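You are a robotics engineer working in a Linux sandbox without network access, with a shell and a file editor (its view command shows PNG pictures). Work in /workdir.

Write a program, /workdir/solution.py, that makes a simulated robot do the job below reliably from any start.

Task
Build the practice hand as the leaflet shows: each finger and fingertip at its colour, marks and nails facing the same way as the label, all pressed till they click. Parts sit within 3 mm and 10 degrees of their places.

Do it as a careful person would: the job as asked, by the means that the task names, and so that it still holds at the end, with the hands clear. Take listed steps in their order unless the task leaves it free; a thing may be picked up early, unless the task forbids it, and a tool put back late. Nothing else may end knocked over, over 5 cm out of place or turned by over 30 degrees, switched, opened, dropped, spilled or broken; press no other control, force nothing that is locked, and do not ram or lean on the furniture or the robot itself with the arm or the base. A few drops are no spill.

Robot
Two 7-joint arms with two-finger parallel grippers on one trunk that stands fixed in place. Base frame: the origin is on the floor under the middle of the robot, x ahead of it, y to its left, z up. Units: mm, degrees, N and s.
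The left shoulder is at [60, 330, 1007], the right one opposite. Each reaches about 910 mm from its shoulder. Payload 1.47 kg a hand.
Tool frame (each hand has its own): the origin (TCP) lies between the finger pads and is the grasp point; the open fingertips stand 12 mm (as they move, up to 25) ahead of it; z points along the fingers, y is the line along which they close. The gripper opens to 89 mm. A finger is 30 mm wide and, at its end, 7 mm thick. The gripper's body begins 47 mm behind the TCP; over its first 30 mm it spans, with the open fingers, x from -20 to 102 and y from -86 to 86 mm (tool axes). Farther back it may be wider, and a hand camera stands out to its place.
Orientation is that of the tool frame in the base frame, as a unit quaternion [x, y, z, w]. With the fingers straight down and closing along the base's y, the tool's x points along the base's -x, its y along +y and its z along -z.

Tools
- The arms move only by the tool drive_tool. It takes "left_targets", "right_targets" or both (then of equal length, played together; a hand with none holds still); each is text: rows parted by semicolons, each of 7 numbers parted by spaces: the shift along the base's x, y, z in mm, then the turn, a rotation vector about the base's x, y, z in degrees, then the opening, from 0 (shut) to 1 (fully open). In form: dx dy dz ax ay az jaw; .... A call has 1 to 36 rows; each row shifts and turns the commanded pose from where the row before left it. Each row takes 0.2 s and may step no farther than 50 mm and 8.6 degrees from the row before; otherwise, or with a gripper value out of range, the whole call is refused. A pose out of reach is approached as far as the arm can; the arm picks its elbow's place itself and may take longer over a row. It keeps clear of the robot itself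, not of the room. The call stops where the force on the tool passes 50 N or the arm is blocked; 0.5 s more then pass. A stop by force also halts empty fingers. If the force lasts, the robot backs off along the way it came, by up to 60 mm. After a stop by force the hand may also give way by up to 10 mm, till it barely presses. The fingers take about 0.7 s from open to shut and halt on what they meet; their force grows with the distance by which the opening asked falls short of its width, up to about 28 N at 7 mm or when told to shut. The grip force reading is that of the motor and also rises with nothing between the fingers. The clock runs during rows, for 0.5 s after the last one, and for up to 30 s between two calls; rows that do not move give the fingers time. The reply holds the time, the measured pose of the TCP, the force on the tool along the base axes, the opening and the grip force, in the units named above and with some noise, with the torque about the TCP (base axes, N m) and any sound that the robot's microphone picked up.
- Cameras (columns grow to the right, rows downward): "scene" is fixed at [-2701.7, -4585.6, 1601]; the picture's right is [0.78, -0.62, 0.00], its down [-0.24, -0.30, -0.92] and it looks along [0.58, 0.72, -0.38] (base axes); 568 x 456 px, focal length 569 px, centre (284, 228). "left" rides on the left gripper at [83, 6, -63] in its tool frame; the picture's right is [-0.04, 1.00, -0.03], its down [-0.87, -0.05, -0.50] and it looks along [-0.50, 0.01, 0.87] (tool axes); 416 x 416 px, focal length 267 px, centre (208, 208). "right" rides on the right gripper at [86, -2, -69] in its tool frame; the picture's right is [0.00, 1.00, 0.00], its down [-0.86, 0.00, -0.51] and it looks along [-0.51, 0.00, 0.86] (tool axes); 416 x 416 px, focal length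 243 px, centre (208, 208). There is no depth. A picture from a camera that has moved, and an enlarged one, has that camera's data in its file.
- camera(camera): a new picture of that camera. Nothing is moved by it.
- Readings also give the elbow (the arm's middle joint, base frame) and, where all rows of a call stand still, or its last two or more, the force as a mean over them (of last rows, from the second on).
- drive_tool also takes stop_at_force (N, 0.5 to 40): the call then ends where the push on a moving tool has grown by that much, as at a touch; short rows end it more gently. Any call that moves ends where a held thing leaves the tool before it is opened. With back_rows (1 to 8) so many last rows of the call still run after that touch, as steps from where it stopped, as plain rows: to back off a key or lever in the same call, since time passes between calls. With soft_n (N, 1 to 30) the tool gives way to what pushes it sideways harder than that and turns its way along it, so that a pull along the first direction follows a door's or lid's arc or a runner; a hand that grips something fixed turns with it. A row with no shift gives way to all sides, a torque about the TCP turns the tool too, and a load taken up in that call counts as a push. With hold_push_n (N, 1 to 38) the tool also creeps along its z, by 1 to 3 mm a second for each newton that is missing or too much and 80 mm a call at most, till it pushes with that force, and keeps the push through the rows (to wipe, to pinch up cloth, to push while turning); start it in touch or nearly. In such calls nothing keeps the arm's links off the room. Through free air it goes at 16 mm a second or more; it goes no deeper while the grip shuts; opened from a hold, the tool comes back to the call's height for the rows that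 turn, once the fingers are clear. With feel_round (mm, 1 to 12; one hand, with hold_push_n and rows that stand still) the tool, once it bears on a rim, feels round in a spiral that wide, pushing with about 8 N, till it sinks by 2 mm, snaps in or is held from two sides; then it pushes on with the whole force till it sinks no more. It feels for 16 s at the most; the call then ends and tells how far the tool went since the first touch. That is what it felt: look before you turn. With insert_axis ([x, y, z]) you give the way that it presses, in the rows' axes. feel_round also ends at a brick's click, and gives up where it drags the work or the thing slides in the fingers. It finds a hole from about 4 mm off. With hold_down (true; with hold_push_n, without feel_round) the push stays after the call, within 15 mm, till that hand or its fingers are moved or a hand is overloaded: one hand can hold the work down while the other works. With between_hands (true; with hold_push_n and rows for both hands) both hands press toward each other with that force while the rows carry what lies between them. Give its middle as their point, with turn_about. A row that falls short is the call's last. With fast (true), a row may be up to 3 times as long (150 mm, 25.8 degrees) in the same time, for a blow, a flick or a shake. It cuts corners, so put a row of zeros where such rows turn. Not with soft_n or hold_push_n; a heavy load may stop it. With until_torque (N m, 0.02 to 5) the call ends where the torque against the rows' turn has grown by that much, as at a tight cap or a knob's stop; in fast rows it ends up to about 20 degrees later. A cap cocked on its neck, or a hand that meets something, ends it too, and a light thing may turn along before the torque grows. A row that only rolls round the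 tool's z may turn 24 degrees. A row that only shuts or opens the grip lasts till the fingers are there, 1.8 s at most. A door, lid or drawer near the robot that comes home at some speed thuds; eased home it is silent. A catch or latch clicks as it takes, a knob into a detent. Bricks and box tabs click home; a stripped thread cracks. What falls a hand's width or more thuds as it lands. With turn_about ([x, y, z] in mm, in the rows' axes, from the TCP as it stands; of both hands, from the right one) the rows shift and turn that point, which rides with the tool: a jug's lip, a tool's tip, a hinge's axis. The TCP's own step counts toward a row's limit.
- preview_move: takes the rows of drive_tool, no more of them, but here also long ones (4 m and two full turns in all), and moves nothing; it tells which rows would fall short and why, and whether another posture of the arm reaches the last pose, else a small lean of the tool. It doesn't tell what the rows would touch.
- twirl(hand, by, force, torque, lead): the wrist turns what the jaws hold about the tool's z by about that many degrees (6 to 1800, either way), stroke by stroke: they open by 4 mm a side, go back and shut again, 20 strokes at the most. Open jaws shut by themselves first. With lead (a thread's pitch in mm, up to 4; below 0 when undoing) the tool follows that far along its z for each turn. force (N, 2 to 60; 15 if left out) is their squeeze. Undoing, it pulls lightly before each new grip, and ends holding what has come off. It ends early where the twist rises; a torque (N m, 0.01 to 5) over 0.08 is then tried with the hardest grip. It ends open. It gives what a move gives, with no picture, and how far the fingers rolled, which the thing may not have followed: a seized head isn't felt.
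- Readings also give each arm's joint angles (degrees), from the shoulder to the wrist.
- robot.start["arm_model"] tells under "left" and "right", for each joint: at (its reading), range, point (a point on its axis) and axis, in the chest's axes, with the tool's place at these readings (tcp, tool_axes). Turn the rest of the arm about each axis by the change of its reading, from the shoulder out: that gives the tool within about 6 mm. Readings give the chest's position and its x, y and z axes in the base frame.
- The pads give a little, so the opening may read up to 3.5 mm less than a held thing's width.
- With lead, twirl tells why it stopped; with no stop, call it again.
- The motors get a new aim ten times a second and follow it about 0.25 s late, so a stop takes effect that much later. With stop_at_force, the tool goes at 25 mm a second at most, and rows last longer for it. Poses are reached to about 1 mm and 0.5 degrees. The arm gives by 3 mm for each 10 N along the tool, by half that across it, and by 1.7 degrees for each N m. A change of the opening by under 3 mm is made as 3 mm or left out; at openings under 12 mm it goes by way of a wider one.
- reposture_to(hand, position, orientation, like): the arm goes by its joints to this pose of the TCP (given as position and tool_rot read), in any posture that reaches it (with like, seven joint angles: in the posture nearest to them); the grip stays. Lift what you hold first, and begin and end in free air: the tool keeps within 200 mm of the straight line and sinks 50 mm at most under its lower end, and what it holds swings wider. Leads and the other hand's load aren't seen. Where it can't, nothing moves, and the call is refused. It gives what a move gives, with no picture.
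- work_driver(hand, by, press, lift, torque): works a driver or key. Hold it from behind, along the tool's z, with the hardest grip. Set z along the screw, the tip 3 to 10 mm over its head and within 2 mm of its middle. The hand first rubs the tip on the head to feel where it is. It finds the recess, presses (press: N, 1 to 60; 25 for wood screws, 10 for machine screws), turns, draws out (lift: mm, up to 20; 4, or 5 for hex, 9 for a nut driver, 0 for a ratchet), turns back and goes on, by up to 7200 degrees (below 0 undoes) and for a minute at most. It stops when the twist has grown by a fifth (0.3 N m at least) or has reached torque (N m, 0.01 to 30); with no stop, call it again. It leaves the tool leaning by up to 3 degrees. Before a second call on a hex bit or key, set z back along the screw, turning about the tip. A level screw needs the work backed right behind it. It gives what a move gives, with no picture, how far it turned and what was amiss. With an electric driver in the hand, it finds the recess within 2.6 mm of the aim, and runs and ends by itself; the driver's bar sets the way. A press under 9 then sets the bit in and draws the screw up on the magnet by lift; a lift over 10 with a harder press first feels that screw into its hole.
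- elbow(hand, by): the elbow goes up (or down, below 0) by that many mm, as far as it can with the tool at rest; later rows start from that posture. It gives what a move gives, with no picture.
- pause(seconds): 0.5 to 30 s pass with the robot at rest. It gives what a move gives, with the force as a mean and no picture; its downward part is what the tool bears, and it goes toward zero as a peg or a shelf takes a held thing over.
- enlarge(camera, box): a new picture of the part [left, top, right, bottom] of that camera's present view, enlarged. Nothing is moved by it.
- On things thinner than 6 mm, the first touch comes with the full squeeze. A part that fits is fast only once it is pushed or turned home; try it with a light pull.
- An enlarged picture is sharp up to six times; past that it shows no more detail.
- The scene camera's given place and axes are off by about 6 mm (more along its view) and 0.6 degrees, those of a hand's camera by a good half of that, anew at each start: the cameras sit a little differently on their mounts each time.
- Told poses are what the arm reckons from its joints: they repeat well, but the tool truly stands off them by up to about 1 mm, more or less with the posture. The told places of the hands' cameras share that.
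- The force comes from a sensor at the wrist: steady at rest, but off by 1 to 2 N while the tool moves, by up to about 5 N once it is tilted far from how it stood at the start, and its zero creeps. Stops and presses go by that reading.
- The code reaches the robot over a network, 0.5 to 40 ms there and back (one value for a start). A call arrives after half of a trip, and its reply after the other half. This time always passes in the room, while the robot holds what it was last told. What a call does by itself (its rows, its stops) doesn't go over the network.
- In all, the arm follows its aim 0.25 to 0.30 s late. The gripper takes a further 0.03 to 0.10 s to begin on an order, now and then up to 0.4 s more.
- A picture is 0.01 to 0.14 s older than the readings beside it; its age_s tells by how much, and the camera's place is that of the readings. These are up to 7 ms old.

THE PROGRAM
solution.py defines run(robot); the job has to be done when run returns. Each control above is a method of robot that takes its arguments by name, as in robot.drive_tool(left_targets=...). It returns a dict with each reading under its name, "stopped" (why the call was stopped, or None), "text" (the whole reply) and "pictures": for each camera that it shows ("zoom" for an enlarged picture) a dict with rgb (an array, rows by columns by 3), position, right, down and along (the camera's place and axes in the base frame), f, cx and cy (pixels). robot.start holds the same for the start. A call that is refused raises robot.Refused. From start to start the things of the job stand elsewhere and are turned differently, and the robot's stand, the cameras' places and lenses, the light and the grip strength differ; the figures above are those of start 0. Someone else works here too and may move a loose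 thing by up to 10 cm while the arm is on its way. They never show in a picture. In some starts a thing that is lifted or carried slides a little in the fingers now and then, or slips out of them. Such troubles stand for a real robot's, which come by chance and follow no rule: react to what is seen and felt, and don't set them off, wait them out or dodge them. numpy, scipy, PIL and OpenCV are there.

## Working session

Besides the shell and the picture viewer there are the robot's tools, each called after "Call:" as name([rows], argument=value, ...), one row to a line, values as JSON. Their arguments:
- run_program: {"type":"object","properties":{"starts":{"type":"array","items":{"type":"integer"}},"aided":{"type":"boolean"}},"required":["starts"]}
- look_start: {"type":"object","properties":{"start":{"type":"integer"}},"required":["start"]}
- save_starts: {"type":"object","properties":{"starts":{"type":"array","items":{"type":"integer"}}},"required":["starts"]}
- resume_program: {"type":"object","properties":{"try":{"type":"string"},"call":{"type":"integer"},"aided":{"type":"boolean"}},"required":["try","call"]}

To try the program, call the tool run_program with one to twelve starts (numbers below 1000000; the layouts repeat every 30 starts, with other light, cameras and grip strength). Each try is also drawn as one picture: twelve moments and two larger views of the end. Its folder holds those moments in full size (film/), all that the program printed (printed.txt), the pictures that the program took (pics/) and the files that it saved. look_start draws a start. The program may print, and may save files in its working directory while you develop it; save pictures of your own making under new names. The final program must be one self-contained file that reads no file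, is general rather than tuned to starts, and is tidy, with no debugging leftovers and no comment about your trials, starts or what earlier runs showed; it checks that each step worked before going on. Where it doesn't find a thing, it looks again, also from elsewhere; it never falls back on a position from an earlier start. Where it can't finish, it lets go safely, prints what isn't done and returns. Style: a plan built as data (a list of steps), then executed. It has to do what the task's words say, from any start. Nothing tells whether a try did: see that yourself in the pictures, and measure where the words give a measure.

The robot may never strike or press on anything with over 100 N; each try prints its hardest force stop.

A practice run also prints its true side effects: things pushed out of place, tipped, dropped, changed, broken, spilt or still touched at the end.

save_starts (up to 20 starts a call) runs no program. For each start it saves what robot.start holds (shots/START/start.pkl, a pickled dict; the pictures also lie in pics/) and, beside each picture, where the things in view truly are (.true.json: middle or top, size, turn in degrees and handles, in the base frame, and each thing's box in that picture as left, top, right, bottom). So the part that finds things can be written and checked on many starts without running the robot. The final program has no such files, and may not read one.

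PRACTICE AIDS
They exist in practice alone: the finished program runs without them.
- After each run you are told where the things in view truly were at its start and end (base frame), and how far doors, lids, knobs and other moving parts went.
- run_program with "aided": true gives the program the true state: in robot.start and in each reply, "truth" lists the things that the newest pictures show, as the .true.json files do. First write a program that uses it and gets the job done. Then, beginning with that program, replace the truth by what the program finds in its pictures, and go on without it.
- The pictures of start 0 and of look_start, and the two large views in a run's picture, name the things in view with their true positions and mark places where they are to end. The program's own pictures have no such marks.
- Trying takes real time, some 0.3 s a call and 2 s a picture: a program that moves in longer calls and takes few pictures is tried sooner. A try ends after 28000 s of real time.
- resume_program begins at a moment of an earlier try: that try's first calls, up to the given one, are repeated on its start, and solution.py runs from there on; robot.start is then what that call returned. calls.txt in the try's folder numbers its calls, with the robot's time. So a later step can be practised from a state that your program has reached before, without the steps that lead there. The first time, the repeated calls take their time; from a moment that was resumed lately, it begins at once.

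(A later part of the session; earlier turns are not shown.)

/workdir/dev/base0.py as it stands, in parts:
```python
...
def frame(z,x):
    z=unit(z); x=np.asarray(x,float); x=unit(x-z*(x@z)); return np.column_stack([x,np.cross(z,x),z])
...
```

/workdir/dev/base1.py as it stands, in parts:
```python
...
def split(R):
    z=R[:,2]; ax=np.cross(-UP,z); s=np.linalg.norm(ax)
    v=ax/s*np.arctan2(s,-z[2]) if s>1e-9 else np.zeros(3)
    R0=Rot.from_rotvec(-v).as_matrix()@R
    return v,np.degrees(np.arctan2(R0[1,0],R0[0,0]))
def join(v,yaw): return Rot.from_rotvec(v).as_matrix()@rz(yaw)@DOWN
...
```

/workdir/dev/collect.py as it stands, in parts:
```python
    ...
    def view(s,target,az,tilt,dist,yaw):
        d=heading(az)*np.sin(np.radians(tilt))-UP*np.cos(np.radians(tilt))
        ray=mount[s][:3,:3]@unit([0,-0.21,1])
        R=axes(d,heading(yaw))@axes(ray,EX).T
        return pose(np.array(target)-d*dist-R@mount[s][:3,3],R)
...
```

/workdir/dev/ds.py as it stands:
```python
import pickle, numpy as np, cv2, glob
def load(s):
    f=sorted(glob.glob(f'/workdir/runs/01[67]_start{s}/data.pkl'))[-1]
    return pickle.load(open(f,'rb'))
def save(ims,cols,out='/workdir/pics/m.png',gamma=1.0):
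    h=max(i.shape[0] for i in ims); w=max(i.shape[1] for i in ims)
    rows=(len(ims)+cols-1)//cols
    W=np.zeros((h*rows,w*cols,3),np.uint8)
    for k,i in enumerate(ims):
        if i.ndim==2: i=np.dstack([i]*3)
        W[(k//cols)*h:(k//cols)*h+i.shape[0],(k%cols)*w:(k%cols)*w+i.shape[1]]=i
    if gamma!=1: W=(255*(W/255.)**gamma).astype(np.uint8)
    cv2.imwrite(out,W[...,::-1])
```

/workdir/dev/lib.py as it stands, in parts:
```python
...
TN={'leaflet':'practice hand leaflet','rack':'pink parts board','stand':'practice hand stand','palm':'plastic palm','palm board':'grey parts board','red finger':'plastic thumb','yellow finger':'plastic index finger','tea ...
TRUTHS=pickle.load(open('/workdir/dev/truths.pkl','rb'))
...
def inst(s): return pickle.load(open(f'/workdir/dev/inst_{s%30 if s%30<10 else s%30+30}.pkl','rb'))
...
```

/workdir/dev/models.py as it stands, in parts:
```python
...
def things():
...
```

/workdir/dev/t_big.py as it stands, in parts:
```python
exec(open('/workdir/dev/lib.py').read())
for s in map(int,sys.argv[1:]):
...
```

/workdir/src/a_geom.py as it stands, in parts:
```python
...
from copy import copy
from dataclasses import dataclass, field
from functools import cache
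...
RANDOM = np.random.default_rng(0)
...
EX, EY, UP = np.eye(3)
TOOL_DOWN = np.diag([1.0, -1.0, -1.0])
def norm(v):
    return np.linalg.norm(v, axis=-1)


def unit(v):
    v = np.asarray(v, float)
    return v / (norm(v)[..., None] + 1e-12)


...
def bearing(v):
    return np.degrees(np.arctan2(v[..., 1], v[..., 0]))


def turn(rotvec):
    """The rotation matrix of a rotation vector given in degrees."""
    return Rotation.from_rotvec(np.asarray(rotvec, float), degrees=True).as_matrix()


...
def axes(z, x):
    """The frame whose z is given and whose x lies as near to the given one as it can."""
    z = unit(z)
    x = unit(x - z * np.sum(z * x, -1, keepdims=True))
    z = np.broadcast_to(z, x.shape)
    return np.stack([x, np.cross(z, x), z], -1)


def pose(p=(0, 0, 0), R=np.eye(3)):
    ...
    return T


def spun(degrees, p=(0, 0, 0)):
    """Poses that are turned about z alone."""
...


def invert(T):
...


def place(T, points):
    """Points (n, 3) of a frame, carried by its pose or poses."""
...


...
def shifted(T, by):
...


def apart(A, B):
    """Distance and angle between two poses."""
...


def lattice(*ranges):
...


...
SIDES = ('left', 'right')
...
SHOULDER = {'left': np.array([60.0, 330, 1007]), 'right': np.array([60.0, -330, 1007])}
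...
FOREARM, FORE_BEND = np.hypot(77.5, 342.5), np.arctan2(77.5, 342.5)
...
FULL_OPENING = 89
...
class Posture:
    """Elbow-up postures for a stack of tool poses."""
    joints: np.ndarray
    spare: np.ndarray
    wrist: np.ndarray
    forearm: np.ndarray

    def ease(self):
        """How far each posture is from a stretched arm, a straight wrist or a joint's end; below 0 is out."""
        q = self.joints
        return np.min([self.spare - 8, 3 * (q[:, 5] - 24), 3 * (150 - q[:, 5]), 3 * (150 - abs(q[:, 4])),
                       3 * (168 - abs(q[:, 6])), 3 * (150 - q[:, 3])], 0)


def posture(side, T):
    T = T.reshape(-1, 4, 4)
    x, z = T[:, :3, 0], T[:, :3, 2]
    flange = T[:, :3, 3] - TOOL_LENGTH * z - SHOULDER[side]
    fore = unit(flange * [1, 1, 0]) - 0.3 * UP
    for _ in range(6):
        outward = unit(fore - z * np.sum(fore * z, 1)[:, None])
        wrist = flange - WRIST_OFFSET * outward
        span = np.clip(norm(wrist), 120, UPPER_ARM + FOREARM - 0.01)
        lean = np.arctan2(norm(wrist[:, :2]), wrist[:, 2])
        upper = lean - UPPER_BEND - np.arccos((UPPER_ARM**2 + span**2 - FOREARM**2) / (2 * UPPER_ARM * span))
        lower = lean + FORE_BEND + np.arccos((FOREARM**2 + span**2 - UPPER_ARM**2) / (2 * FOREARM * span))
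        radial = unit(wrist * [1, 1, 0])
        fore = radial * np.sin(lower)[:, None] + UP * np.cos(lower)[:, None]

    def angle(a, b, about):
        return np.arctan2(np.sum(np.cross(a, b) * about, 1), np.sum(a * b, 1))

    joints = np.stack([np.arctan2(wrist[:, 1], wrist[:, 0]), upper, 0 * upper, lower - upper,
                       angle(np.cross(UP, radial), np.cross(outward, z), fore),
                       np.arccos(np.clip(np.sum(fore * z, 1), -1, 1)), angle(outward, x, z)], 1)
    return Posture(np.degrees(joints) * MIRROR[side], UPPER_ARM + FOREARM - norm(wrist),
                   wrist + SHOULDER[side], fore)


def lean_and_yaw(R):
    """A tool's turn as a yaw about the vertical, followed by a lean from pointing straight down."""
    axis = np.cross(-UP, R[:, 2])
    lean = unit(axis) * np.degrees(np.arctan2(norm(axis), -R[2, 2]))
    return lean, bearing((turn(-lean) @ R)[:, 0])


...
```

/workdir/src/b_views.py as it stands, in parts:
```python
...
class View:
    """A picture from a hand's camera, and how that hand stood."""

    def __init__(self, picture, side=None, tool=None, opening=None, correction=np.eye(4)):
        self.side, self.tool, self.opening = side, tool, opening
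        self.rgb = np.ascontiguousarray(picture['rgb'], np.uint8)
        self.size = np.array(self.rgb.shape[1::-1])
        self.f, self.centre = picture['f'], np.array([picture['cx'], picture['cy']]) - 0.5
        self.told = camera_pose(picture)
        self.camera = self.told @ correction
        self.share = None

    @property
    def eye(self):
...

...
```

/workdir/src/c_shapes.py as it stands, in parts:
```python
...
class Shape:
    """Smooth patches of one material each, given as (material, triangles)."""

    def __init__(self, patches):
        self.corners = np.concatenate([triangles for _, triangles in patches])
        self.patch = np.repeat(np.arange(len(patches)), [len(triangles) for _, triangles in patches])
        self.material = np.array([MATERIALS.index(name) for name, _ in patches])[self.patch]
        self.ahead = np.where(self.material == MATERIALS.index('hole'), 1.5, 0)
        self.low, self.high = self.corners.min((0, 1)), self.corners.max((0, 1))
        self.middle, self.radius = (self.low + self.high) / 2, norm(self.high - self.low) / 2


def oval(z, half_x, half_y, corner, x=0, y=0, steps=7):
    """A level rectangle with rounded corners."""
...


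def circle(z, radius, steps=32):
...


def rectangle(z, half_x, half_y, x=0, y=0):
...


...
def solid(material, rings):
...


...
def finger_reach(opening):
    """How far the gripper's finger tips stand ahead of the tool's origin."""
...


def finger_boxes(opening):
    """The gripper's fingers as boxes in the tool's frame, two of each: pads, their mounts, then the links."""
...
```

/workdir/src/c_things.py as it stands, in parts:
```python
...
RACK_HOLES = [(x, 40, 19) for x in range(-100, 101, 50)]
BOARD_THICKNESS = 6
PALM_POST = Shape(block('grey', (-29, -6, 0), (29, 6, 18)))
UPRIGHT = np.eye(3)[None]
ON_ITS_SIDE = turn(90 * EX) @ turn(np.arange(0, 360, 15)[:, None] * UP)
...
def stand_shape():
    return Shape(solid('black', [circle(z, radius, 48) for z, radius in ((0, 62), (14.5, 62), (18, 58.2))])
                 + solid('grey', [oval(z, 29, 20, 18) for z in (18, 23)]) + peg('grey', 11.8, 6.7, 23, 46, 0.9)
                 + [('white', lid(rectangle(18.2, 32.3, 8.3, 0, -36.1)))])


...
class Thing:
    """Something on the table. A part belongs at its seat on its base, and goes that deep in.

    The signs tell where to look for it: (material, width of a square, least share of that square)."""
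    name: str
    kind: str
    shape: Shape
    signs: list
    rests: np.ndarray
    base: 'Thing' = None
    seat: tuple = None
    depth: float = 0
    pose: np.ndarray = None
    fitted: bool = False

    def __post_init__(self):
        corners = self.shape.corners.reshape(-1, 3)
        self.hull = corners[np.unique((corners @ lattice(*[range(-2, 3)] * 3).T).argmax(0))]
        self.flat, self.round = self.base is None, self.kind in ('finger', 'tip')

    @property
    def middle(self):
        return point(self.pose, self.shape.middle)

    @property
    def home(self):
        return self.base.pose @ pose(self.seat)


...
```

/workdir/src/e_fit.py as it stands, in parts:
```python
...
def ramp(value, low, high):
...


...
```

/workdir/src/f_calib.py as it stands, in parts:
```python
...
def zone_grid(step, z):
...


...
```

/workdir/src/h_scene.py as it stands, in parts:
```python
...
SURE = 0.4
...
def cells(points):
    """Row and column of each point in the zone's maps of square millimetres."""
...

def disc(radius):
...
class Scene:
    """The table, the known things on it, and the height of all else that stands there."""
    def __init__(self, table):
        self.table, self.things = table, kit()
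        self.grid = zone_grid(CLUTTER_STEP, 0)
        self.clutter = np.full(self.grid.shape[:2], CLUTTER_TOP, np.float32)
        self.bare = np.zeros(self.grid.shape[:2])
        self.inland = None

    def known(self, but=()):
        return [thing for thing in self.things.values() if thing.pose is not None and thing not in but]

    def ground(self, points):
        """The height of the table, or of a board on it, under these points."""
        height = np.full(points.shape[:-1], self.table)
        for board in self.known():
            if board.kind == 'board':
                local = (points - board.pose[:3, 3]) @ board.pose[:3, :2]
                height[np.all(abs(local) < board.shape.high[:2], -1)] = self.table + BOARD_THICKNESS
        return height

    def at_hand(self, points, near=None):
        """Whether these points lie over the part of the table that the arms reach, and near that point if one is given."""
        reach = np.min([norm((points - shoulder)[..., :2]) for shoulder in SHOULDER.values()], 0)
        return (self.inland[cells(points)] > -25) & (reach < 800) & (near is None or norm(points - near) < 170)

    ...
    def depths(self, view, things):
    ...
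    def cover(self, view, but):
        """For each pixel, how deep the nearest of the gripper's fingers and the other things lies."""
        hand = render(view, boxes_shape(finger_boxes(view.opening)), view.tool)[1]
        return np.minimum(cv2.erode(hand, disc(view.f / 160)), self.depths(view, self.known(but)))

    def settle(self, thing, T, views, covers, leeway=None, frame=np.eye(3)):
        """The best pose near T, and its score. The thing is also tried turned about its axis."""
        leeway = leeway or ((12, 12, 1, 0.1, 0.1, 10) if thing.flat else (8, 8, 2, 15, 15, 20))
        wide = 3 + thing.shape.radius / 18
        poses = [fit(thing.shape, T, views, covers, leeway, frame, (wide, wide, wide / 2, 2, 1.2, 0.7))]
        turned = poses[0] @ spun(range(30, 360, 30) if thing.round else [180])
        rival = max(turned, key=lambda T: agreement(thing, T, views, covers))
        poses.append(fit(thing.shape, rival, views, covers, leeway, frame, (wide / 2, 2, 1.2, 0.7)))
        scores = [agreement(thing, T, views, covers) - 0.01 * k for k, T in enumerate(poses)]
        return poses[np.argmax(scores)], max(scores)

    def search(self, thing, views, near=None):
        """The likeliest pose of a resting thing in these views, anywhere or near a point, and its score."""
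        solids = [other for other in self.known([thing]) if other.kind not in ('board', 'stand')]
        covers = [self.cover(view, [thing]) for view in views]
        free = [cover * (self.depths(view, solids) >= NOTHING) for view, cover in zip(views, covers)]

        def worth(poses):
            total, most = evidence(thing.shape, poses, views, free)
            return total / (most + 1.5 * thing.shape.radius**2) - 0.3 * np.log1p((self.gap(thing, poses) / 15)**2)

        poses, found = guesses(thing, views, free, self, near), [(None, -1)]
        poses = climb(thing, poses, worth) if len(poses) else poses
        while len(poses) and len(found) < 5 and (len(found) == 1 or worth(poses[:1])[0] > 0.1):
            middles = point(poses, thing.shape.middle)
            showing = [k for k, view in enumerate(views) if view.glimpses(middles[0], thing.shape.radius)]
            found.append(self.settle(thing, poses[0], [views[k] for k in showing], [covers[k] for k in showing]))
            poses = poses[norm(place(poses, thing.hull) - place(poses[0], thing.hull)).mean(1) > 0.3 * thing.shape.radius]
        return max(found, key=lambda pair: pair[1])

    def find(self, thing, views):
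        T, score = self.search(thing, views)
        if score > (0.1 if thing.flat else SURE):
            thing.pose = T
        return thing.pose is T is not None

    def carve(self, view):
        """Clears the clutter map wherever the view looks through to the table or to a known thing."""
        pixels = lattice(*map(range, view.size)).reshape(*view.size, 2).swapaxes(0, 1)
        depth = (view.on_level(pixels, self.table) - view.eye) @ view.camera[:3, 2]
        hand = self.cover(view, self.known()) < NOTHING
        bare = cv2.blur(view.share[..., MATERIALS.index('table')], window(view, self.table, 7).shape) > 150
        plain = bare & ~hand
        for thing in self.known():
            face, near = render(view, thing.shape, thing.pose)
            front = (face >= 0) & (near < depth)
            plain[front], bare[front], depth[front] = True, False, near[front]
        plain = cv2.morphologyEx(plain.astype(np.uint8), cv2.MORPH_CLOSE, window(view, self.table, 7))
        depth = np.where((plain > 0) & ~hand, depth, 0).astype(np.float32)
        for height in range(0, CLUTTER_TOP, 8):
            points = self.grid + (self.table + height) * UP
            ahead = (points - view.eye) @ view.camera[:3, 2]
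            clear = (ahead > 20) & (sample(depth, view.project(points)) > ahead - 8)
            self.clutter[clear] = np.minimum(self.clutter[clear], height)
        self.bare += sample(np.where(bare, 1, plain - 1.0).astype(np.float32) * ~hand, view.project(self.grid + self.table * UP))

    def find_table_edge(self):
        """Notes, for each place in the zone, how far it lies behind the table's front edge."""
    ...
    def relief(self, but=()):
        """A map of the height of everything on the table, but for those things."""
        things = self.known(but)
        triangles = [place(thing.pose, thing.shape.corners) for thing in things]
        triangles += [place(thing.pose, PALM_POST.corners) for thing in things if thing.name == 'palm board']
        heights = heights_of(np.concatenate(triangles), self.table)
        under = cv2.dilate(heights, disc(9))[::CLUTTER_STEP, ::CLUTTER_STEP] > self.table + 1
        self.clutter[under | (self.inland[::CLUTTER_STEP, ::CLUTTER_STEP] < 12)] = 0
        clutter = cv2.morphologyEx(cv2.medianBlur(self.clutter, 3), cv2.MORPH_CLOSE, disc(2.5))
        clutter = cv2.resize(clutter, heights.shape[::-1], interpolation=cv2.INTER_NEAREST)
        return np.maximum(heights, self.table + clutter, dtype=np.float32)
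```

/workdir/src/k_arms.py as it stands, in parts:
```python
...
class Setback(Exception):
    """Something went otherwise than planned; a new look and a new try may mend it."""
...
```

```bash
cd /workdir; python3 - <<'EOF'
p='src/a_geom.py'; s=open(p).read()
s=s.replace("dataclass, field","dataclass, replace")
a=s.index('    wrist: np.ndarray\n'); b=s.index('def posture')
s=s[:a]+'''    twist: np.ndarray
    wrist: np.ndarray
    forearm: np.ndarray

    def ease(self):
        """How far each posture is from a stretched arm, a folded one or the last joint's end; below 0 is out."""
        return np.min([self.spare - 2, 2 * (160 - abs(self.twist)), 3 * (160 - self.joints[:, 3])], 0)


'''+s[b:]
s=s.replace('''UPPER_ARM + FOREARM - norm(wrist),
                   wrist''','''UPPER_ARM + FOREARM - norm(wrist), twist(side, T),
                   wrist''')
a=s.index('def lean_and_yaw')
s=s[:a]+'''def lean_and_yaw(T):
    """A tool's turn as a yaw about the vertical, followed by a lean from pointing straight down."""
    axis = np.cross(-UP, T[..., :3, 2])
    lean = unit(axis) * np.degrees(np.arctan2(norm(axis), -T[..., 2, 2]))[..., None]
    return lean, bearing((turn(-lean) @ T[..., :3, :3])[..., 0])


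def twist(side, T):
    """The tool's yaw against the arm that reaches out to it."""
    return (lean_and_yaw(T)[1] - bearing(T[..., :3, 3] - SHOULDER[side]) + 180) % 360 - 180


def glide(side, A, B, step):
    """Tool poses along the straight line from A to B, rolling the way that the last joint allows."""
    ends = np.array([A, B])
    lean, yaw = lean_and_yaw(ends)[0], twist(side, ends) + bearing(ends[:, :3, 3] - SHOULDER[side])
    ends = np.column_stack([ends[:, :3, 3], lean, yaw])
    change = ends[1] - ends[0]
    count = np.ceil(max(1, norm(change[:3]) / step, (norm(change[3:6]) + abs(change[6])) / 8.2))
    way = ends[0] + np.arange(1, count + 1)[:, None] / count * change
    return pose(way[:, :3], turn(way[:, 3:6]) @ turn(way[:, 6:] * UP) @ TOOL_DOWN)


def within_reach(side, T):
    """This tool pose, drawn in toward the shoulder if the arm falls short of it."""
    drawn = shifted(T, np.arange(0, 300, 5)[:, None] * unit((SHOULDER[side] - T[:3, 3]) * [1, 1, 0]))
    return drawn[np.argmax(posture(side, drawn).spare > 2)]
'''
open(p,'w').write(s)

p='src/c_shapes.py'; s=open(p).read()
s=s.replace('''    def __init__(self, patches):
''','''    def __init__(self, patches):
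        self.patches = patches
''')
open(p,'w').write(s)

p='src/c_things.py'; s=open(p).read()
s=s.replace('''    @property
    def home(self):''','''    @property
    def upright(self):
        return self.pose[2, 2] > 0.93

    @property
    def home(self):''')
open(p,'w').write(s)

p='src/b_views.py'; s=open(p).read()
s=s.replace("        self.share = None\n","        self.share, self.load = None, []\n")
s=s.replace("and how that hand stood.","how that hand stood, and the load that it held.")
open(p,'w').write(s)

p='src/h_scene.py'; s=open(p).read()
s=s.replace("        self.inland = None\n","        self.inland = self.held = None\n")
s=s.replace("thing.pose is not None and thing not in but]","thing.pose is not None and thing not in (*but, self.held)]")
s=s.replace('''    def ground(self, points):
        """The height of the table, or of a board on it, under these points."""
        height = np.full(points.shape[:-1], self.table)
        for board in self.known():
            if board.kind == 'board':
                local = (points - board.pose[:3, 3]) @ board.pose[:3, :2]
                height[np.all(abs(local) < board.shape.high[:2], -1)] = self.table + BOARD_THICKNESS
        return height
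''','''    def whole(self):
        """The stand and all that is fitted to it, as one thing."""
        stand = self.things['stand']
        return replace(stand, shape=Shape([(material, place(invert(stand.pose) @ part.pose, triangles))
                                           for part in self.members(stand) for material, triangles in part.shape.patches]))

    def members(self, thing):
        return [other for other in self.things.values() if other.fitted] if thing.kind == 'stand' else [thing]

    def put(self, thing, T):
        self.things[thing.name].pose = T
        for part in self.members(thing)[1:]:
            part.pose = part.home

    def ground(self, points):
        """The height of the table, a board or the stand's foot under these points."""
        height = np.full(points.shape[:-1], self.table)
        for thing in self.known():
            if thing.kind == 'board':
                local = (points - thing.pose[:3, 3]) @ thing.pose[:3, :2]
                height[np.all(abs(local) < thing.shape.high[:2], -1)] = self.table + BOARD_THICKNESS
            elif thing.kind == 'stand':
                height[norm((points - thing.pose[:3, 3])[..., :2]) < FOOT_RADIUS - 2] = self.table + FOOT_HEIGHT
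        return height
''')
s=s.replace("return np.minimum(cv2.erode(hand, disc(view.f / 160)), self.depths(view, self.known(but)))",
"others = self.known(but) + ([] if self.held in but else view.load)\n        return np.minimum(cv2.erode(hand, disc(view.f / 160)), self.depths(view, others))")
s=s.replace("leeway=None, frame=np.eye(3)):","leeway=None, frame=np.eye(3), trust=0.01):").replace("- 0.01 * k for","- trust * k for")
s=s.replace('''        solids = [other for other in self.known([thing]) if other.kind not in ('board', 'stand')]
        covers = [self.cover(view, [thing]) for view in views]''','''        solids = [other for other in self.known(self.members(thing)) if not other.flat]
        covers = self.covers(thing, views)''')
s=s.replace('''    def settle(self''','''    def covers(self, thing, views):
        return [self.cover(view, self.members(thing)) for view in views]

    def settle(self''')
a=s.index('    def find(self'); b=s.index('    def carve')
s=s[:a]+'''    def accept(self, thing, T, score):
        sure = score > (SURE / 2 if thing.flat else SURE)
        if sure:
            self.put(thing, T)
        return sure

    def find(self, thing, views, near=None):
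        """Notes where these views show the thing, and tells whether they do."""
        return self.accept(thing, *self.search(thing, views, near))

    def confirm(self, thing, views):
        """Refines the thing's pose, and tells whether it is still about where it was."""
        return self.accept(thing, *self.settle(thing, thing.pose, views, self.covers(thing, views), trust=0.04))

'''+s[b:]
open(p,'w').write(s)
p='src/c_things.py'; s=open(p).read()
s=s.replace("BOARD_THICKNESS = 6\n","BOARD_THICKNESS = 6\nFOOT_RADIUS, FOOT_HEIGHT = 62, 18\n")
s=s.replace("""    return Shape(solid('black', [circle(z, radius, 48) for z, radius in ((0, 62), (14.5, 62), (18, 58.2))])
                 + solid('grey', [oval(z, 29, 20, 18) for z in (18, 23)])""","""    foot = (0, FOOT_RADIUS), (FOOT_HEIGHT - 3.5, FOOT_RADIUS), (FOOT_HEIGHT, FOOT_RADIUS - 3.8)
    return Shape(solid('black', [circle(z, radius, 48) for z, radius in foot])
                 + solid('grey', [oval(z, 29, 20, 18) for z in (FOOT_HEIGHT, 23)])""").replace("rectangle(18.2,","rectangle(FOOT_HEIGHT + 0.2,")
open(p,'w').write(s)
EOF
cat > src/i_room.py <<'EOF'


# ---------------------------------------------------------------- room for the arm

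# The gripper's body, its neck, the block at its back and the camera, as boxes in the tool's frame.
BODY = np.array([((-24, -50, -110), (30, 50, -47)), ((-40, -44, -170), (40, 44, -100)), ((-61, -19, -122), (-30, 19, -79)),
                 ((30, -24, -100), (102, 28, -52)), ((100, -24, -96), (112, 28, -62))])


def hull_points(boxes, step):
    """Points on the boxes' faces, but for the faces that look along y, which always stand upright."""
    points = []
    for low, high in boxes:
        grid = lattice(*(np.linspace(a, b, int(np.ceil((b - a) / step)) + 1) for a, b in zip(low, high)))
        points.append(grid[((grid == low) | (grid == high))[:, ::2].any(1)])
    return np.concatenate(points).astype(np.float32)


@cache
def gripper_points(width, opening):
    """Points on the gripper as it moves between two openings, in groups by the gap that they keep sideways."""
    shut, wide = finger_boxes(width), finger_boxes(opening)
    shut[:, 0, 1], shut[:, 1, 1] = np.minimum(shut, wide)[:, 0, 1], np.maximum(shut, wide)[:, 1, 1]
    return [(hull_points(BODY, 15), 9), (hull_points(shut[4:], 8), 4), (hull_points(shut[:4], 4), 1)]


class Room:
    """The free space above a map of heights."""

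    def __init__(self, relief):
        self.relief, self.grown = relief, {}

    def above(self, points, gap):
        """How far each set of points lies above all that is within that gap of it."""
        if gap not in self.grown:
            self.grown[gap] = cv2.dilate(self.relief, disc(gap) if gap < 10 else np.ones((2 * gap, 2 * gap), np.uint8))
        return (points[..., 2] - self.grown[gap][cells(points)]).min(-1)

    def headroom(self, tools, width, opening, more=0):
        """How far the gripper could sink from each of these poses."""
        return np.min([self.above(place(tools, points), gap + more) - gap // 4
                       for points, gap in gripper_points(round(width), round(opening))], 0)

    def arm_headroom(self, side, tools):
        arm = posture(side, tools)
        forearm = arm.wrist[:, None] - arm.forearm[:, None] * np.arange(0, 250, 60)[:, None]
        points = np.concatenate([place(tools, lattice([0], [0], (-200, -247, -290))), forearm], 1)
        return np.minimum(self.above(points, 26) - 55, self.above(points, 48) - 38)

    def widest(self, T, width):
        """The opening with which to go round something of that width at this pose."""
        least = min(self.headroom(T, width, width + 5), 1) - 0.3
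        return next(min(width + more, FULL_OPENING) for more in (16, 12, 9, 7, 5)
                    if more == 5 or self.headroom(T, width, min(width + 2 * more - 5, 110)) >= least)

    def way(self, side, stops, opening, load):
        """Tool poses through these stops, raised so that the gripper and its load pass over everything."""
        path = np.concatenate([stops[:1]] + [glide(side, A, B, 24) for A, B in zip(stops, stops[1:])])
        spare = np.min([self.headroom(path, *opening, 11), self.above(place(path, load), 14),
                        self.arm_headroom(side, path) + 10], 0)
        z = path[:, 2, 3] + np.maximum(14 - spare, 0)
        for _ in range(len(z)**2):
            z[1:-1] = np.maximum(z[1:-1], (z[:-2] + z[2:]) / 2)
        path[:, 2, 3] = z
        return path
EOF
cat > src/j_plan.py <<'EOF'


# ---------------------------------------------------------------- how to hold a part, and where to change the hold

@dataclass
class Grip:
    """The tool's pose in a part's frame, the part's width between the pads, and what speaks against this hold."""
    pose: np.ndarray
    width: float
    cost: float = 0


def side_grips(width, span, spins, leans, depths, heights):
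    """Holds across a part's axis, which the pads must cover somewhere within the span.

    The tool is spun about that axis and leans from it. Its pads end at a height, and reach some depth past the axis."""
    spin, lean, depth, height = lattice(spins, [sign * lean for lean in leans for sign in (1, -1)], depths, heights).T
    R, reach = turn(lean[:, None] * EY) @ TOOL_DOWN, finger_reach(width)
    pad_end = np.column_stack([np.sign(lean) * (15 * abs(R[:, 0, 0]) - depth), 0 * depth, height])
    poses = spun(spin) @ pose(pad_end - reach * R[:, :, 2], R)
    x, _, z = np.moveaxis(place(invert(poses), lattice([0], [0], np.arange(*span))), -1, 0)
    covered = ramp(np.min([15 - abs(x), reach - z, z - reach + 38], 0), -1, 3).sum(1)
    return [Grip(T, width, 12 / length) for T, length in zip(poses, covered) if length > 2.5]


def grips(part):
    """Holds for the part as it lies now, and holds for it when it stands."""
    up = bearing(part.pose[2, :3])
    if part.kind == 'palm':
        standing = [Grip(spun(spin, (0, 0, 88 + abs(lean) / 5)) @ pose(-np.clip(lean, -10, 10) * EX, turn(lean * EY) @ TOOL_DOWN)
                         @ pose(-finger_reach(29) * UP), 29, abs(lean) / 15)
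                    for spin, lean in product((0, 180), (0, 8, -8, 16, -16, 25, -25, 35, -35))]
        lying = [grip for lean, depth in product((45, 52, 60, 75, 90, 105), (4, 7, 11))
                 for grip in side_grips(56, (0, 26), [90 * np.sign(up)], [lean], [depth], [wrist_height(lean, depth)])[:1]]
        lying += [replace(grip, pose=grip.pose @ spun(180)) for grip in lying]
    else:
        length = 17 if part.kind == 'tip' else part.shape.high[2] - 9
        heights = (2, 5, 8, 10.5, 13) if part.kind == 'tip' else length - np.array([30, 22, 14, 7])
        standing = side_grips(17, (0, length), range(0, 360, 15), (0.01, 10, 20, 32), (15, 7), heights)
        lying = side_grips(17, (0, length), up + np.array([0, 12, -12, 180, 192, 168]), (30, 37, 45, 52, 60, 75, 90, 110, 135),
                           (7, 4), heights)
        ends = part.shape.low[2], part.shape.high[2]
        lying += [Grip(spun(up + lean, np.mean(ends) * UP) @ pose((finger_reach(np.ptp(ends)) - depth, aside, 0), axes(-EX, sign * EY)),
                       np.ptp(ends), 5 - depth / 5 + abs(aside) / 10)
                  for lean, depth, aside, sign in product((0, 20, -20, 35, -35), (6, 3), (0, 9, -9), (1, -1))]

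    def clears_body(grip):
        points = place(invert(grip.pose), part.hull)[:, None]
        return not np.all((points > BODY[:, 0] - 3) & (points < BODY[:, 1] + 3), -1).any()

    return [] if part.upright else list(filter(clears_body, lying)), list(filter(clears_body, standing))


def wrist_height(lean, depth):
    """Where the pads may end on the palm's wrist, so that their upper edge stays below its flare."""
    lean = np.radians(lean)
    return 29 - 15 * np.sin(lean) - max(0, (8 + depth) / np.tan(lean))


def free_spots(scene, room, count=7):
    """Level places near the stand with the most room around them."""
    grid = zone_grid(1, 0)
    grid[..., 2] = room.relief
    level = (cv2.morphologyEx(room.relief, cv2.MORPH_GRADIENT, disc(1)) < 1) & (scene.inland > 0)
    low = room.relief < scene.table + BOARD_THICKNESS + 1
    level, low = (cv2.distanceTransform(area.astype(np.uint8), cv2.DIST_L2, 3)[::5, ::5] for area in (level & low, low))
    grid, inland = grid[::5, ::5], scene.inland[::5, ::5]
    merit = (np.minimum(low, 70) - norm(grid - scene.things['stand'].middle) / 12 - abs(reach_to(grid) - 560) / 5
             - np.maximum(110 - inland, 0) / 2 - 1000 * ((level < 16) | (inland < 50)))
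    spots = []
    while len(spots) < count and merit.max() > -500:
        spots.append(grid[np.unravel_index(merit.argmax(), merit.shape)])
        merit[norm(grid - spots[-1]) < 70] = -1000
    return spots


class Route:
    """The cheapest ways for a part from where it is to its home, with stops at which the hold is changed."""

    def __init__(self, scene, part, whim=0):
        self.part, self.room = part, Room(scene.relief([part]))
        self.kinds, stops = zip(('start', part.pose), ('home', part.home), *self.stopovers(scene))
        self.stops = np.array(stops)
        self.drop = np.array([kind == 'spot' for kind in self.kinds]) * (9 if part.kind == 'palm' else 3.5)
        lying, standing = grips(part)
        self.grips = self.best(lying or standing, 0, 70) + self.best(standing, 1, 50)
        self.grips += self.best(lying, len(stops) - 1, 50, reach_counts=False)
        self.cost = self.costs(self.grips)
        self.cost += whim * RANDOM.random(self.cost.shape[1:])
        self.toll = 3 + norm(self.stops[:, :3, 3] - part.home[:3, 3]) / 500 + whim * RANDOM.random(len(stops))
        self.toll[:2] = 30, 0
        self.rest = np.where(np.arange(len(stops)) == 1, 0, 1000.0)
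        for _ in range(4):
            self.onward = (self.cost + self.rest[:, None, None]).min(0)
            self.rest = np.minimum(self.rest, self.toll + (self.cost + self.onward).min((1, 2), initial=np.inf))

    def stopovers(self, scene):
        part, rack, rests = self.part, scene.things['rack'], []
        if not part.upright:
            R = part.pose[:3, :3]
            rests.append(axes(R[:, 2] * [1, 1, 0], R[:, 0]) if part.round else R)
        if part.kind != 'finger':
            rests.append(np.eye(3))
        outline = part.shape.corners[::7, 0]
        for R, spot in product(rests, free_spots(scene, self.room)):
            T = spun(range(0, 360, 30), spot) @ pose(-R @ (0, 0, part.shape.middle[2]), R)
            T = shifted(T, -scene.gap(part, T)[:, None] * UP)
            yield from (('spot', stop) for stop in T[self.room.above(place(T, outline), 9) > -0.5])
        if part.kind == 'finger' and rack.pose is not None:
            holes = [rack.pose @ spun(spin, hole) for hole, spin in product(RACK_HOLES, (0, 180))]
            yield from (('hole', T) for T in holes if self.room.above(T[None, :3, 3], 11) > -3)

    def best(self, grips, stop, count, reach_counts=True):
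        cost = self.costs(grips, [stop], reach_counts)[0].min(1)
        return [grips[k] for k in np.argsort(cost)[:count] if cost[k] < np.inf]

    def costs(self, grips, stops=slice(None), reach_counts=True):
        """What it costs to hold the part at each stop, with each grip, by each hand."""
        tools = self.stops[stops, None] @ np.reshape([grip.pose for grip in grips], (-1, 4, 4))
        widths, own = np.reshape([(grip.width, grip.cost) for grip in grips], (-1, 2)).T
        lean = np.degrees(np.arccos(-tools[..., 2, 2].clip(-1, 1)))
        cost = np.full(lean.shape + (2,), np.inf)
        for width in set(widths):
            stop, grip = np.nonzero((widths == width) & (lean < 66) & (abs(tools[..., 2, 1]) < 0.35))
            if not len(stop):
                continue
            T, drop, at_home = tools[stop, grip], self.drop[stops][stop], np.array(self.kinds)[stops][stop] == 'home'
            tight, roomy = (self.room.headroom(T, width, width + 5, more) - 0.5 for more in (0, 3))
            base = own[grip] / 2 + (lean[stop, grip] / 50)**2 + at_home * lean[stop, grip] / 5
            base += np.where(tight < -drop, np.inf, np.maximum(-tight, 0) / 5 + 1.5 * (roomy < np.minimum(tight, 0) - 1))
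            for k, side in enumerate(SIDES):
                ease = np.minimum(posture(side, T).ease(), posture(side, shifted(T, 30 * UP)).ease())
                ease[self.room.arm_headroom(side, T) < 0] = -1
                cost[stop, grip, k] = base + (np.where(ease < 0, np.inf, 2 * np.exp(-abs(ease) / 20)) if reach_counts else 0)
        return cost

    def first_grip(self, tools):
        """The hand and the grip to begin with. Of equals, that is best which a tool is nearest to."""
        totals = self.cost[0] + self.onward
        if totals.min(initial=np.inf) >= 1000:
            raise Setback(f'there is no way to get the {self.part.name} from where it is to its place')
        for (g, grip), (k, side) in product(enumerate(self.grips), enumerate(SIDES)):
            distance, angle = apart(tools[side], self.stops[0] @ grip.pose)
            totals[g, k] += min(angle / 20, 1.5) if distance < 150 else 1.5
        g, k = np.unravel_index(totals.argmin(), totals.shape)
        return SIDES[k], self.grips[g]

    def next_stop(self, side, grip, shunned):
        """The kind and the pose of the stop to go to with this hold."""
        totals = self.costs([grip])[:, 0, SIDES.index(side)] + self.rest + 20 * np.isin(self.kinds, shunned)
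        return self.kinds[totals.argmin()], self.stops[totals.argmin()]
EOF
python3 - <<'EOF'
p='/workdir/src/h_scene.py'; s=open(p).read()
s=s.replace('''        reach = np.min([norm((points - shoulder)[..., :2]) for shoulder in SHOULDER.values()], 0)
''','').replace("(reach < 800)","(reach_to(points) < 840)")
open(p,'w').write(s)
p='/workdir/src/a_geom.py'; s=open(p).read()
s=s.replace('''def within_reach''','''def reach_to(points):
    """How far out from the nearer shoulder these points lie."""
    return np.min([norm((points - shoulder)[..., :2]) for shoulder in SHOULDER.values()], 0)


def within_reach''')
open(p,'w').write(s)
EOF
cat > dev/t_plan.py <<'EOF'
exec(open('/workdir/dev/lib.py').read())
def scene_for(s):
    I=inst(s)
    if s>=40:
        V,z=wide(s); S=Scene(z)
        for v in V: S.carve(v)
        S.find_table_edge()
        for n in ('rack','stand','palm','palm board'): S.find(S.things[n],V,S.things['palm'].middle if n=='palm board' else None)
        for v in V: S.carve(v)
    for th in S.things.values():
        if th.round: th.pose=I[TN[th.name]]
        if not th.flat and not(th.upright and th.kind=='finger'): th.pose=shifted(th.pose,-S.gap(th,th.pose)*UP)
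    return S
for s in map(int,sys.argv[1:]):
    S=scene_for(s); t0=time.time(); out=[]; n=0
    for name in ['palm']+[f'{c} {k}' for k in ('finger','tip') for c in ('teal','yellow','red','pink','purple')]:
        P=S.things[name]; line=name[:2]+name.split()[-1][0].upper()+':'
        try:
            for _ in range(5):
                R=Route(S,P); n+=1; side,g=R.first_grip({q:np.eye(4) for q in SIDES}); kind,T=R.next_stop(side,g,[])
                ln=lambda T:np.degrees(np.arccos(-(T@g.pose)[2,2].clip(-1,1)))
                line+='%s%s%.0f>%s%.0f '%(side[0],'E' if g.cost>3.7 and P.round and g.width>20 else '',ln(P.pose),{'home':'H','spot':'s','hole':'o','start':'!'}[kind],ln(T)); P.pose=T
                if kind=='home': break
        except Setback as e: line+='NOWAY(%d,%d) '%(np.isfinite(R.cost[0]).sum(),np.isfinite(R.cost[1]).sum())
        P.pose=P.home; P.fitted=True; out.append(line)
    print(s,'%.1fs'%((time.time()-t0)/n),''.join(out),flush=True)
EOF
dev/par.sh dev/t_plan.py 60 61 40 41 42 43 44 45 46 47 48 49
```

```text
60 1.2s paP:NOWAY(0,20) teF:r10>o10 l0>H0 yeF:NOWAY(0,70) reF:l0>s0 l0>s0 l0>s0 l0>s0 l0>s0 piF:l1>s0 l30>o60 l0>H0 puF:l0>H0 teT:r60>s30 l0>H0 yeT:r30>s60 l0>H0 reT:l0>s0 l0>H0 piT:l1>H0 puT:l22>s23 l0>s0 l0>s0 l0>s0 l0>s0 
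61 1.0s paP:l35>s60 l0>H0 teF:r0>o0 l0>H0 yeF:NOWAY(0,50) reF:l0>s0 r61>o30 l10>H10 piF:r39>o52 r0>H0 puF:r0>H0 teT:r38>H52 yeT:r15>s15 l0>s0 l0>s0 l0>s0 l0>s0 reT:l29>s60 l0>H0 piT:r60>s30 l0>H0 puT:lE1>s0 l0>s0 l0>s0 l0>s0 l0>s0 
40 1.1s paP:NOWAY(0,8) teF:NOWAY(115,51) yeF:l10>H10 reF:r0>s0 r61>o30 r0>o0 l10>H10 piF:r12>s12 r45>o45 r20>H20 puF:NOWAY(73,2) teT:r0>s0 l0>s0 l0>s0 l0>s0 l0>s0 yeT:NOWAY(71,60) reT:NOWAY(97,60) piT:r59>H32 puT:NOWAY(76,0) 
41 1.0s paP:NOWAY(0,30) teF:l10>H10 yeF:l1>s0 l46>o45 l0>H0 reF:l43>s46 l46>o45 l10>H10 piF:l1>s0 l61>o30 l0>H0 puF:l0>H0 teT:NOWAY(105,78) yeT:NOWAY(134,66) reT:l10>H10 piT:l1>H0 puT:NOWAY(136,46) 
42 1.0s paP:l3>s3 l33>s60 l0>H0 teF:l0>H0 yeF:l20>s19 l61>o30 l0>H0 reF:l19>s20 l61>o30 l10>H10 piF:l53>o37 l0>H0 puF:l20>o20 l0>H0 teT:l62>s30 l0>H0 yeT:l53>s37 l0>H0 reT:l61>s30 l0>H0 piT:l61>s30 l0>H0 puT:l60>s30 l0>H0 
43 1.2s paP:l0>H0 teF:r0>H0 yeF:r0>H0 reF:r30>o60 r10>H10 piF:r53>o37 r0>H0 puF:r0>H0 teT:r0>s0 r53>H37 yeT:r30>s60 l0>H0 reT:r0>H0 piT:r1>s0 r45>H45 puT:l16>s15 r32>s60 r0>H0 
44 1.1s paP:NOWAY(15,8) teF:r10>H10 yeF:l12>s12 r61>o30 r0>o0 l20>H20 reF:r33>o60 r0>o0 r10>H10 piF:r32>s32 r61>o30 r10>H10 puF:NOWAY(72,2) teT:l61>s30 l10>H10 yeT:l61>s30 l10>H10 reT:r61>s30 l0>H0 piT:r60>s30 r20>H20 puT:NOWAY(101,0) 
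45 1.0s paP:l34>s60 l0>H0 teF:r10>o10 l10>H10 yeF:NOWAY(0,1) reF:NOWAY(18,0) piF:r19>s20 l0>s0 l54>H37 puF:r0>o0 l10>H10 teT:l62>s30 l10>H10 yeT:NOWAY(73,0) reT:NOWAY(98,0) piT:r12>s12 r30>s60 l0>H0 puT:l20>H20 
46 0.9s paP:l34>s60 l0>H0 teF:l0>H0 yeF:l0>s0 l32>o60 l0>H0 reF:r12>s12 l53>o37 l10>H10 piF:l0>H0 puF:r20>o20 l0>H0 teT:NOWAY(113,72) yeT:NOWAY(44,72) reT:l10>H10 piT:l0>H0 puT:NOWAY(106,12) 
47 1.2s paP:l5>s5 l34>s60 l0>H0 teF:r0>H0 yeF:r1>s0 r60>o30 r0>H0 reF:r30>o60 r0>H0 piF:NOWAY(0,86) puF:r0>H0 teT:r20>s20 r60>s30 l0>H0 yeT:l15>s15 l60>s30 l0>H0 reT:r20>s20 r60>s30 r0>H0 piT:r0>s0 r60>s30 l0>H0 puT:r30>s60 l0>H0 
48 1.2s paP:NOWAY(0,24) teF:r0>o0 l0>H0 yeF:r20>s20 r30>o60 l0>H0 reF:r60>o30 l10>H10 piF:r30>o60 l0>H0 puF:l0>H0 teT:l61>s30 l0>H0 yeT:l59>s30 l0>H0 reT:r12>s12 r15>s15 r30>s60 l0>H0 piT:l61>s30 l0>H0 puT:NOWAY(105,46) 
49 0.9s paP:l0>H0 teF:r10>o10 l10>H10 yeF:r15>s23 r54>o37 NOWAY(120,62) reF:r53>o37 r0>o0 l20>H20 piF:NOWAY(0,51) puF:NOWAY(95,0) teT:NOWAY(105,80) yeT:NOWAY(4,79) reT:NOWAY(87,77) piT:NOWAY(100,40) puT:NOWAY(78,0) 
```

```bash
cd /workdir; cat > /tmp/t.py <<'EOF'
exec(open('/workdir/dev/lib.py').read())
for s,t in TRUTHS.items():
    I=inst(s); st=I['practice hand stand']; rk=I['pink parts board']; H=place(rk,RACK_HOLES)
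    d=lambda p,q: norm((p-SHOULDER[q])[...,:2])
    b=lambda q:(bearing(st[:3,0])-bearing(st[:3,3]-SHOULDER[q])+180)%360-180
    print(s,'stand',st[:2,3].round(),'R %.0f (x-axis %4.0f) L %.0f (%4.0f)'%(d(st[:3,3],'right'),b('right'),d(st[:3,3],'left'),b('left')),'holes R %.0f-%.0f L %.0f'%(d(H,'right').min(),d(H,'right').max(),d(H,'left').min()))
for z in (800,880,930,980):
    print(z,[ (l,int(max(r for r in range(500,950,2) if posture('right',pose(SHOULDER['right']*[1,1,0]+[r,0,z],turn([0,-l,0])@TOOL_DOWN)).spare[0]>0))) for l in (0,10,20,30,45)])
EOF
python3 /tmp/t.py; grep -i "reach" runs/01[67]*/printed.txt | head -5
```

```text
0 stand [629. 219.] R 791 (x-axis   46) L 580 ( 101) holes R 639-709 L 680
1 stand [608.  75.] R 682 (x-axis  167) L 604 (-132) holes R 586-623 L 692
2 stand [635.   9.] R 667 (x-axis -142) L 658 ( -82) holes R 619-668 L 766
3 stand [614.  -6.] R 642 (x-axis   50) L 647 ( 112) holes R 539-623 L 780
4 stand [541.  75.] R 629 (x-axis    8) L 544 (  76) holes R 469-606 L 709
5 stand [609. 175.] R 746 (x-axis  162) L 571 (-140) holes R 557-656 L 718
6 stand [641. 113.] R 731 (x-axis   50) L 620 ( 108) holes R 598-681 L 691
7 stand [619. 195.] R 767 (x-axis -112) L 575 ( -55) holes R 662-716 L 643
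8 stand [682. 113.] R 764 (x-axis   49) L 659 ( 103) holes R 658-669 L 713
9 stand [529. 186.] R 697 (x-axis  -79) L 490 ( -14) holes R 605-715 L 655
40 stand [712.  71.] R 766 (x-axis -111) L 702 ( -58) holes R 638-681 L 748
41 stand [514. 236.] R 726 (x-axis -139) L 464 ( -76) holes R 643-682 L 574
42 stand [640. 283.] R 844 (x-axis -114) L 582 ( -62) holes R 698-780 L 652
43 stand [651. -28.] R 664 (x-axis  -98) L 691 ( -40) holes R 552-611 L 773
44 stand [699.   0.] R 719 (x-axis  -96) L 719 ( -42) holes R 572-641 L 766
45 stand [697. 113.] R 776 (x-axis  130) L 673 (-177) holes R 652-702 L 729
46 stand [683. 228.] R 836 (x-axis  -69) L 631 ( -18) holes R 706-756 L 656
47 stand [592.  93.] R 679 (x-axis   38) L 582 ( 101) holes R 663-691 L 728
48 stand [646. 115.] R 736 (x-axis -142) L 624 ( -85) holes R 562-661 L 687
49 stand [722.  99.] R 789 (x-axis -116) L 701 ( -64) holes R 659-719 L 734
800 [(0, 722), (10, 766), (20, 804), (30, 836), (45, 870)]
880 [(0, 712), (10, 758), (20, 798), (30, 836), (45, 876)]
930 [(0, 702), (10, 748), (20, 790), (30, 830), (45, 874)]
980 [(0, 686), (10, 732), (20, 778), (30, 820), (45, 870)]
runs/016_start3/printed.txt:left [5.27 3.22] [ -16.   53.   -0.   24.   31.  117. -106.] [-13.2, 53.6, -12.5, 21.8, 40.8, 118.7, -103.7] ['left hand out of reach, approached as far as the arm can: row 25 (row 25: the arm is stretched; short by 7.0 mm and 3.0 degrees)']
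runs/016_start8/printed.txt:left [10.16  5.24] [ -16.   53.   -0.   24.   31.  118. -105.] [-12.4, 52.8, -11.6, 21.9, 39.5, 119.3, -100.8] ['left hand out of reach, approached as far as the arm can: row 25 (row 25: the arm is stretched; short by 11.0 mm and 5.0 degrees)']
runs/016_start9/printed.txt:left [7.56 3.85] [ -17.   54.   -0.   24.   36.  119. -105.] [-14.1, 55.8, -12.0, 20.1, 45.3, 120.5, -101.7] ['left hand out of reach, approached as far as the arm can: row 27 (row 27: the arm is stretched; short by 8.0 mm and 4.0 degrees)']
runs/017_start43/printed.txt:right [52.11 43.38] [ 39.   7.   0. 107. -23.  53. 103.] [23.9, 8.3, 8.7, 103.5, -16.1, 56.4, 48.9] ['right hand out of reach, approached as far as the arm can: row 15 (row 15: the arm would meet the other arm; short by 9.0 mm and 7.0 degrees)']
runs/017_start44/printed.txt:right [5.44 3.63] [ 39.   8.   0. 105. -22.  55. 102.] [-18.6, 17.5, 64.6, 103.5, -39.4, 61.3, 108.9] ['right hand out of reach, approached as far as the arm can: row 20 (row 20: the arm would meet the other arm; short by 4.0 mm and 4.0 degrees)']
```

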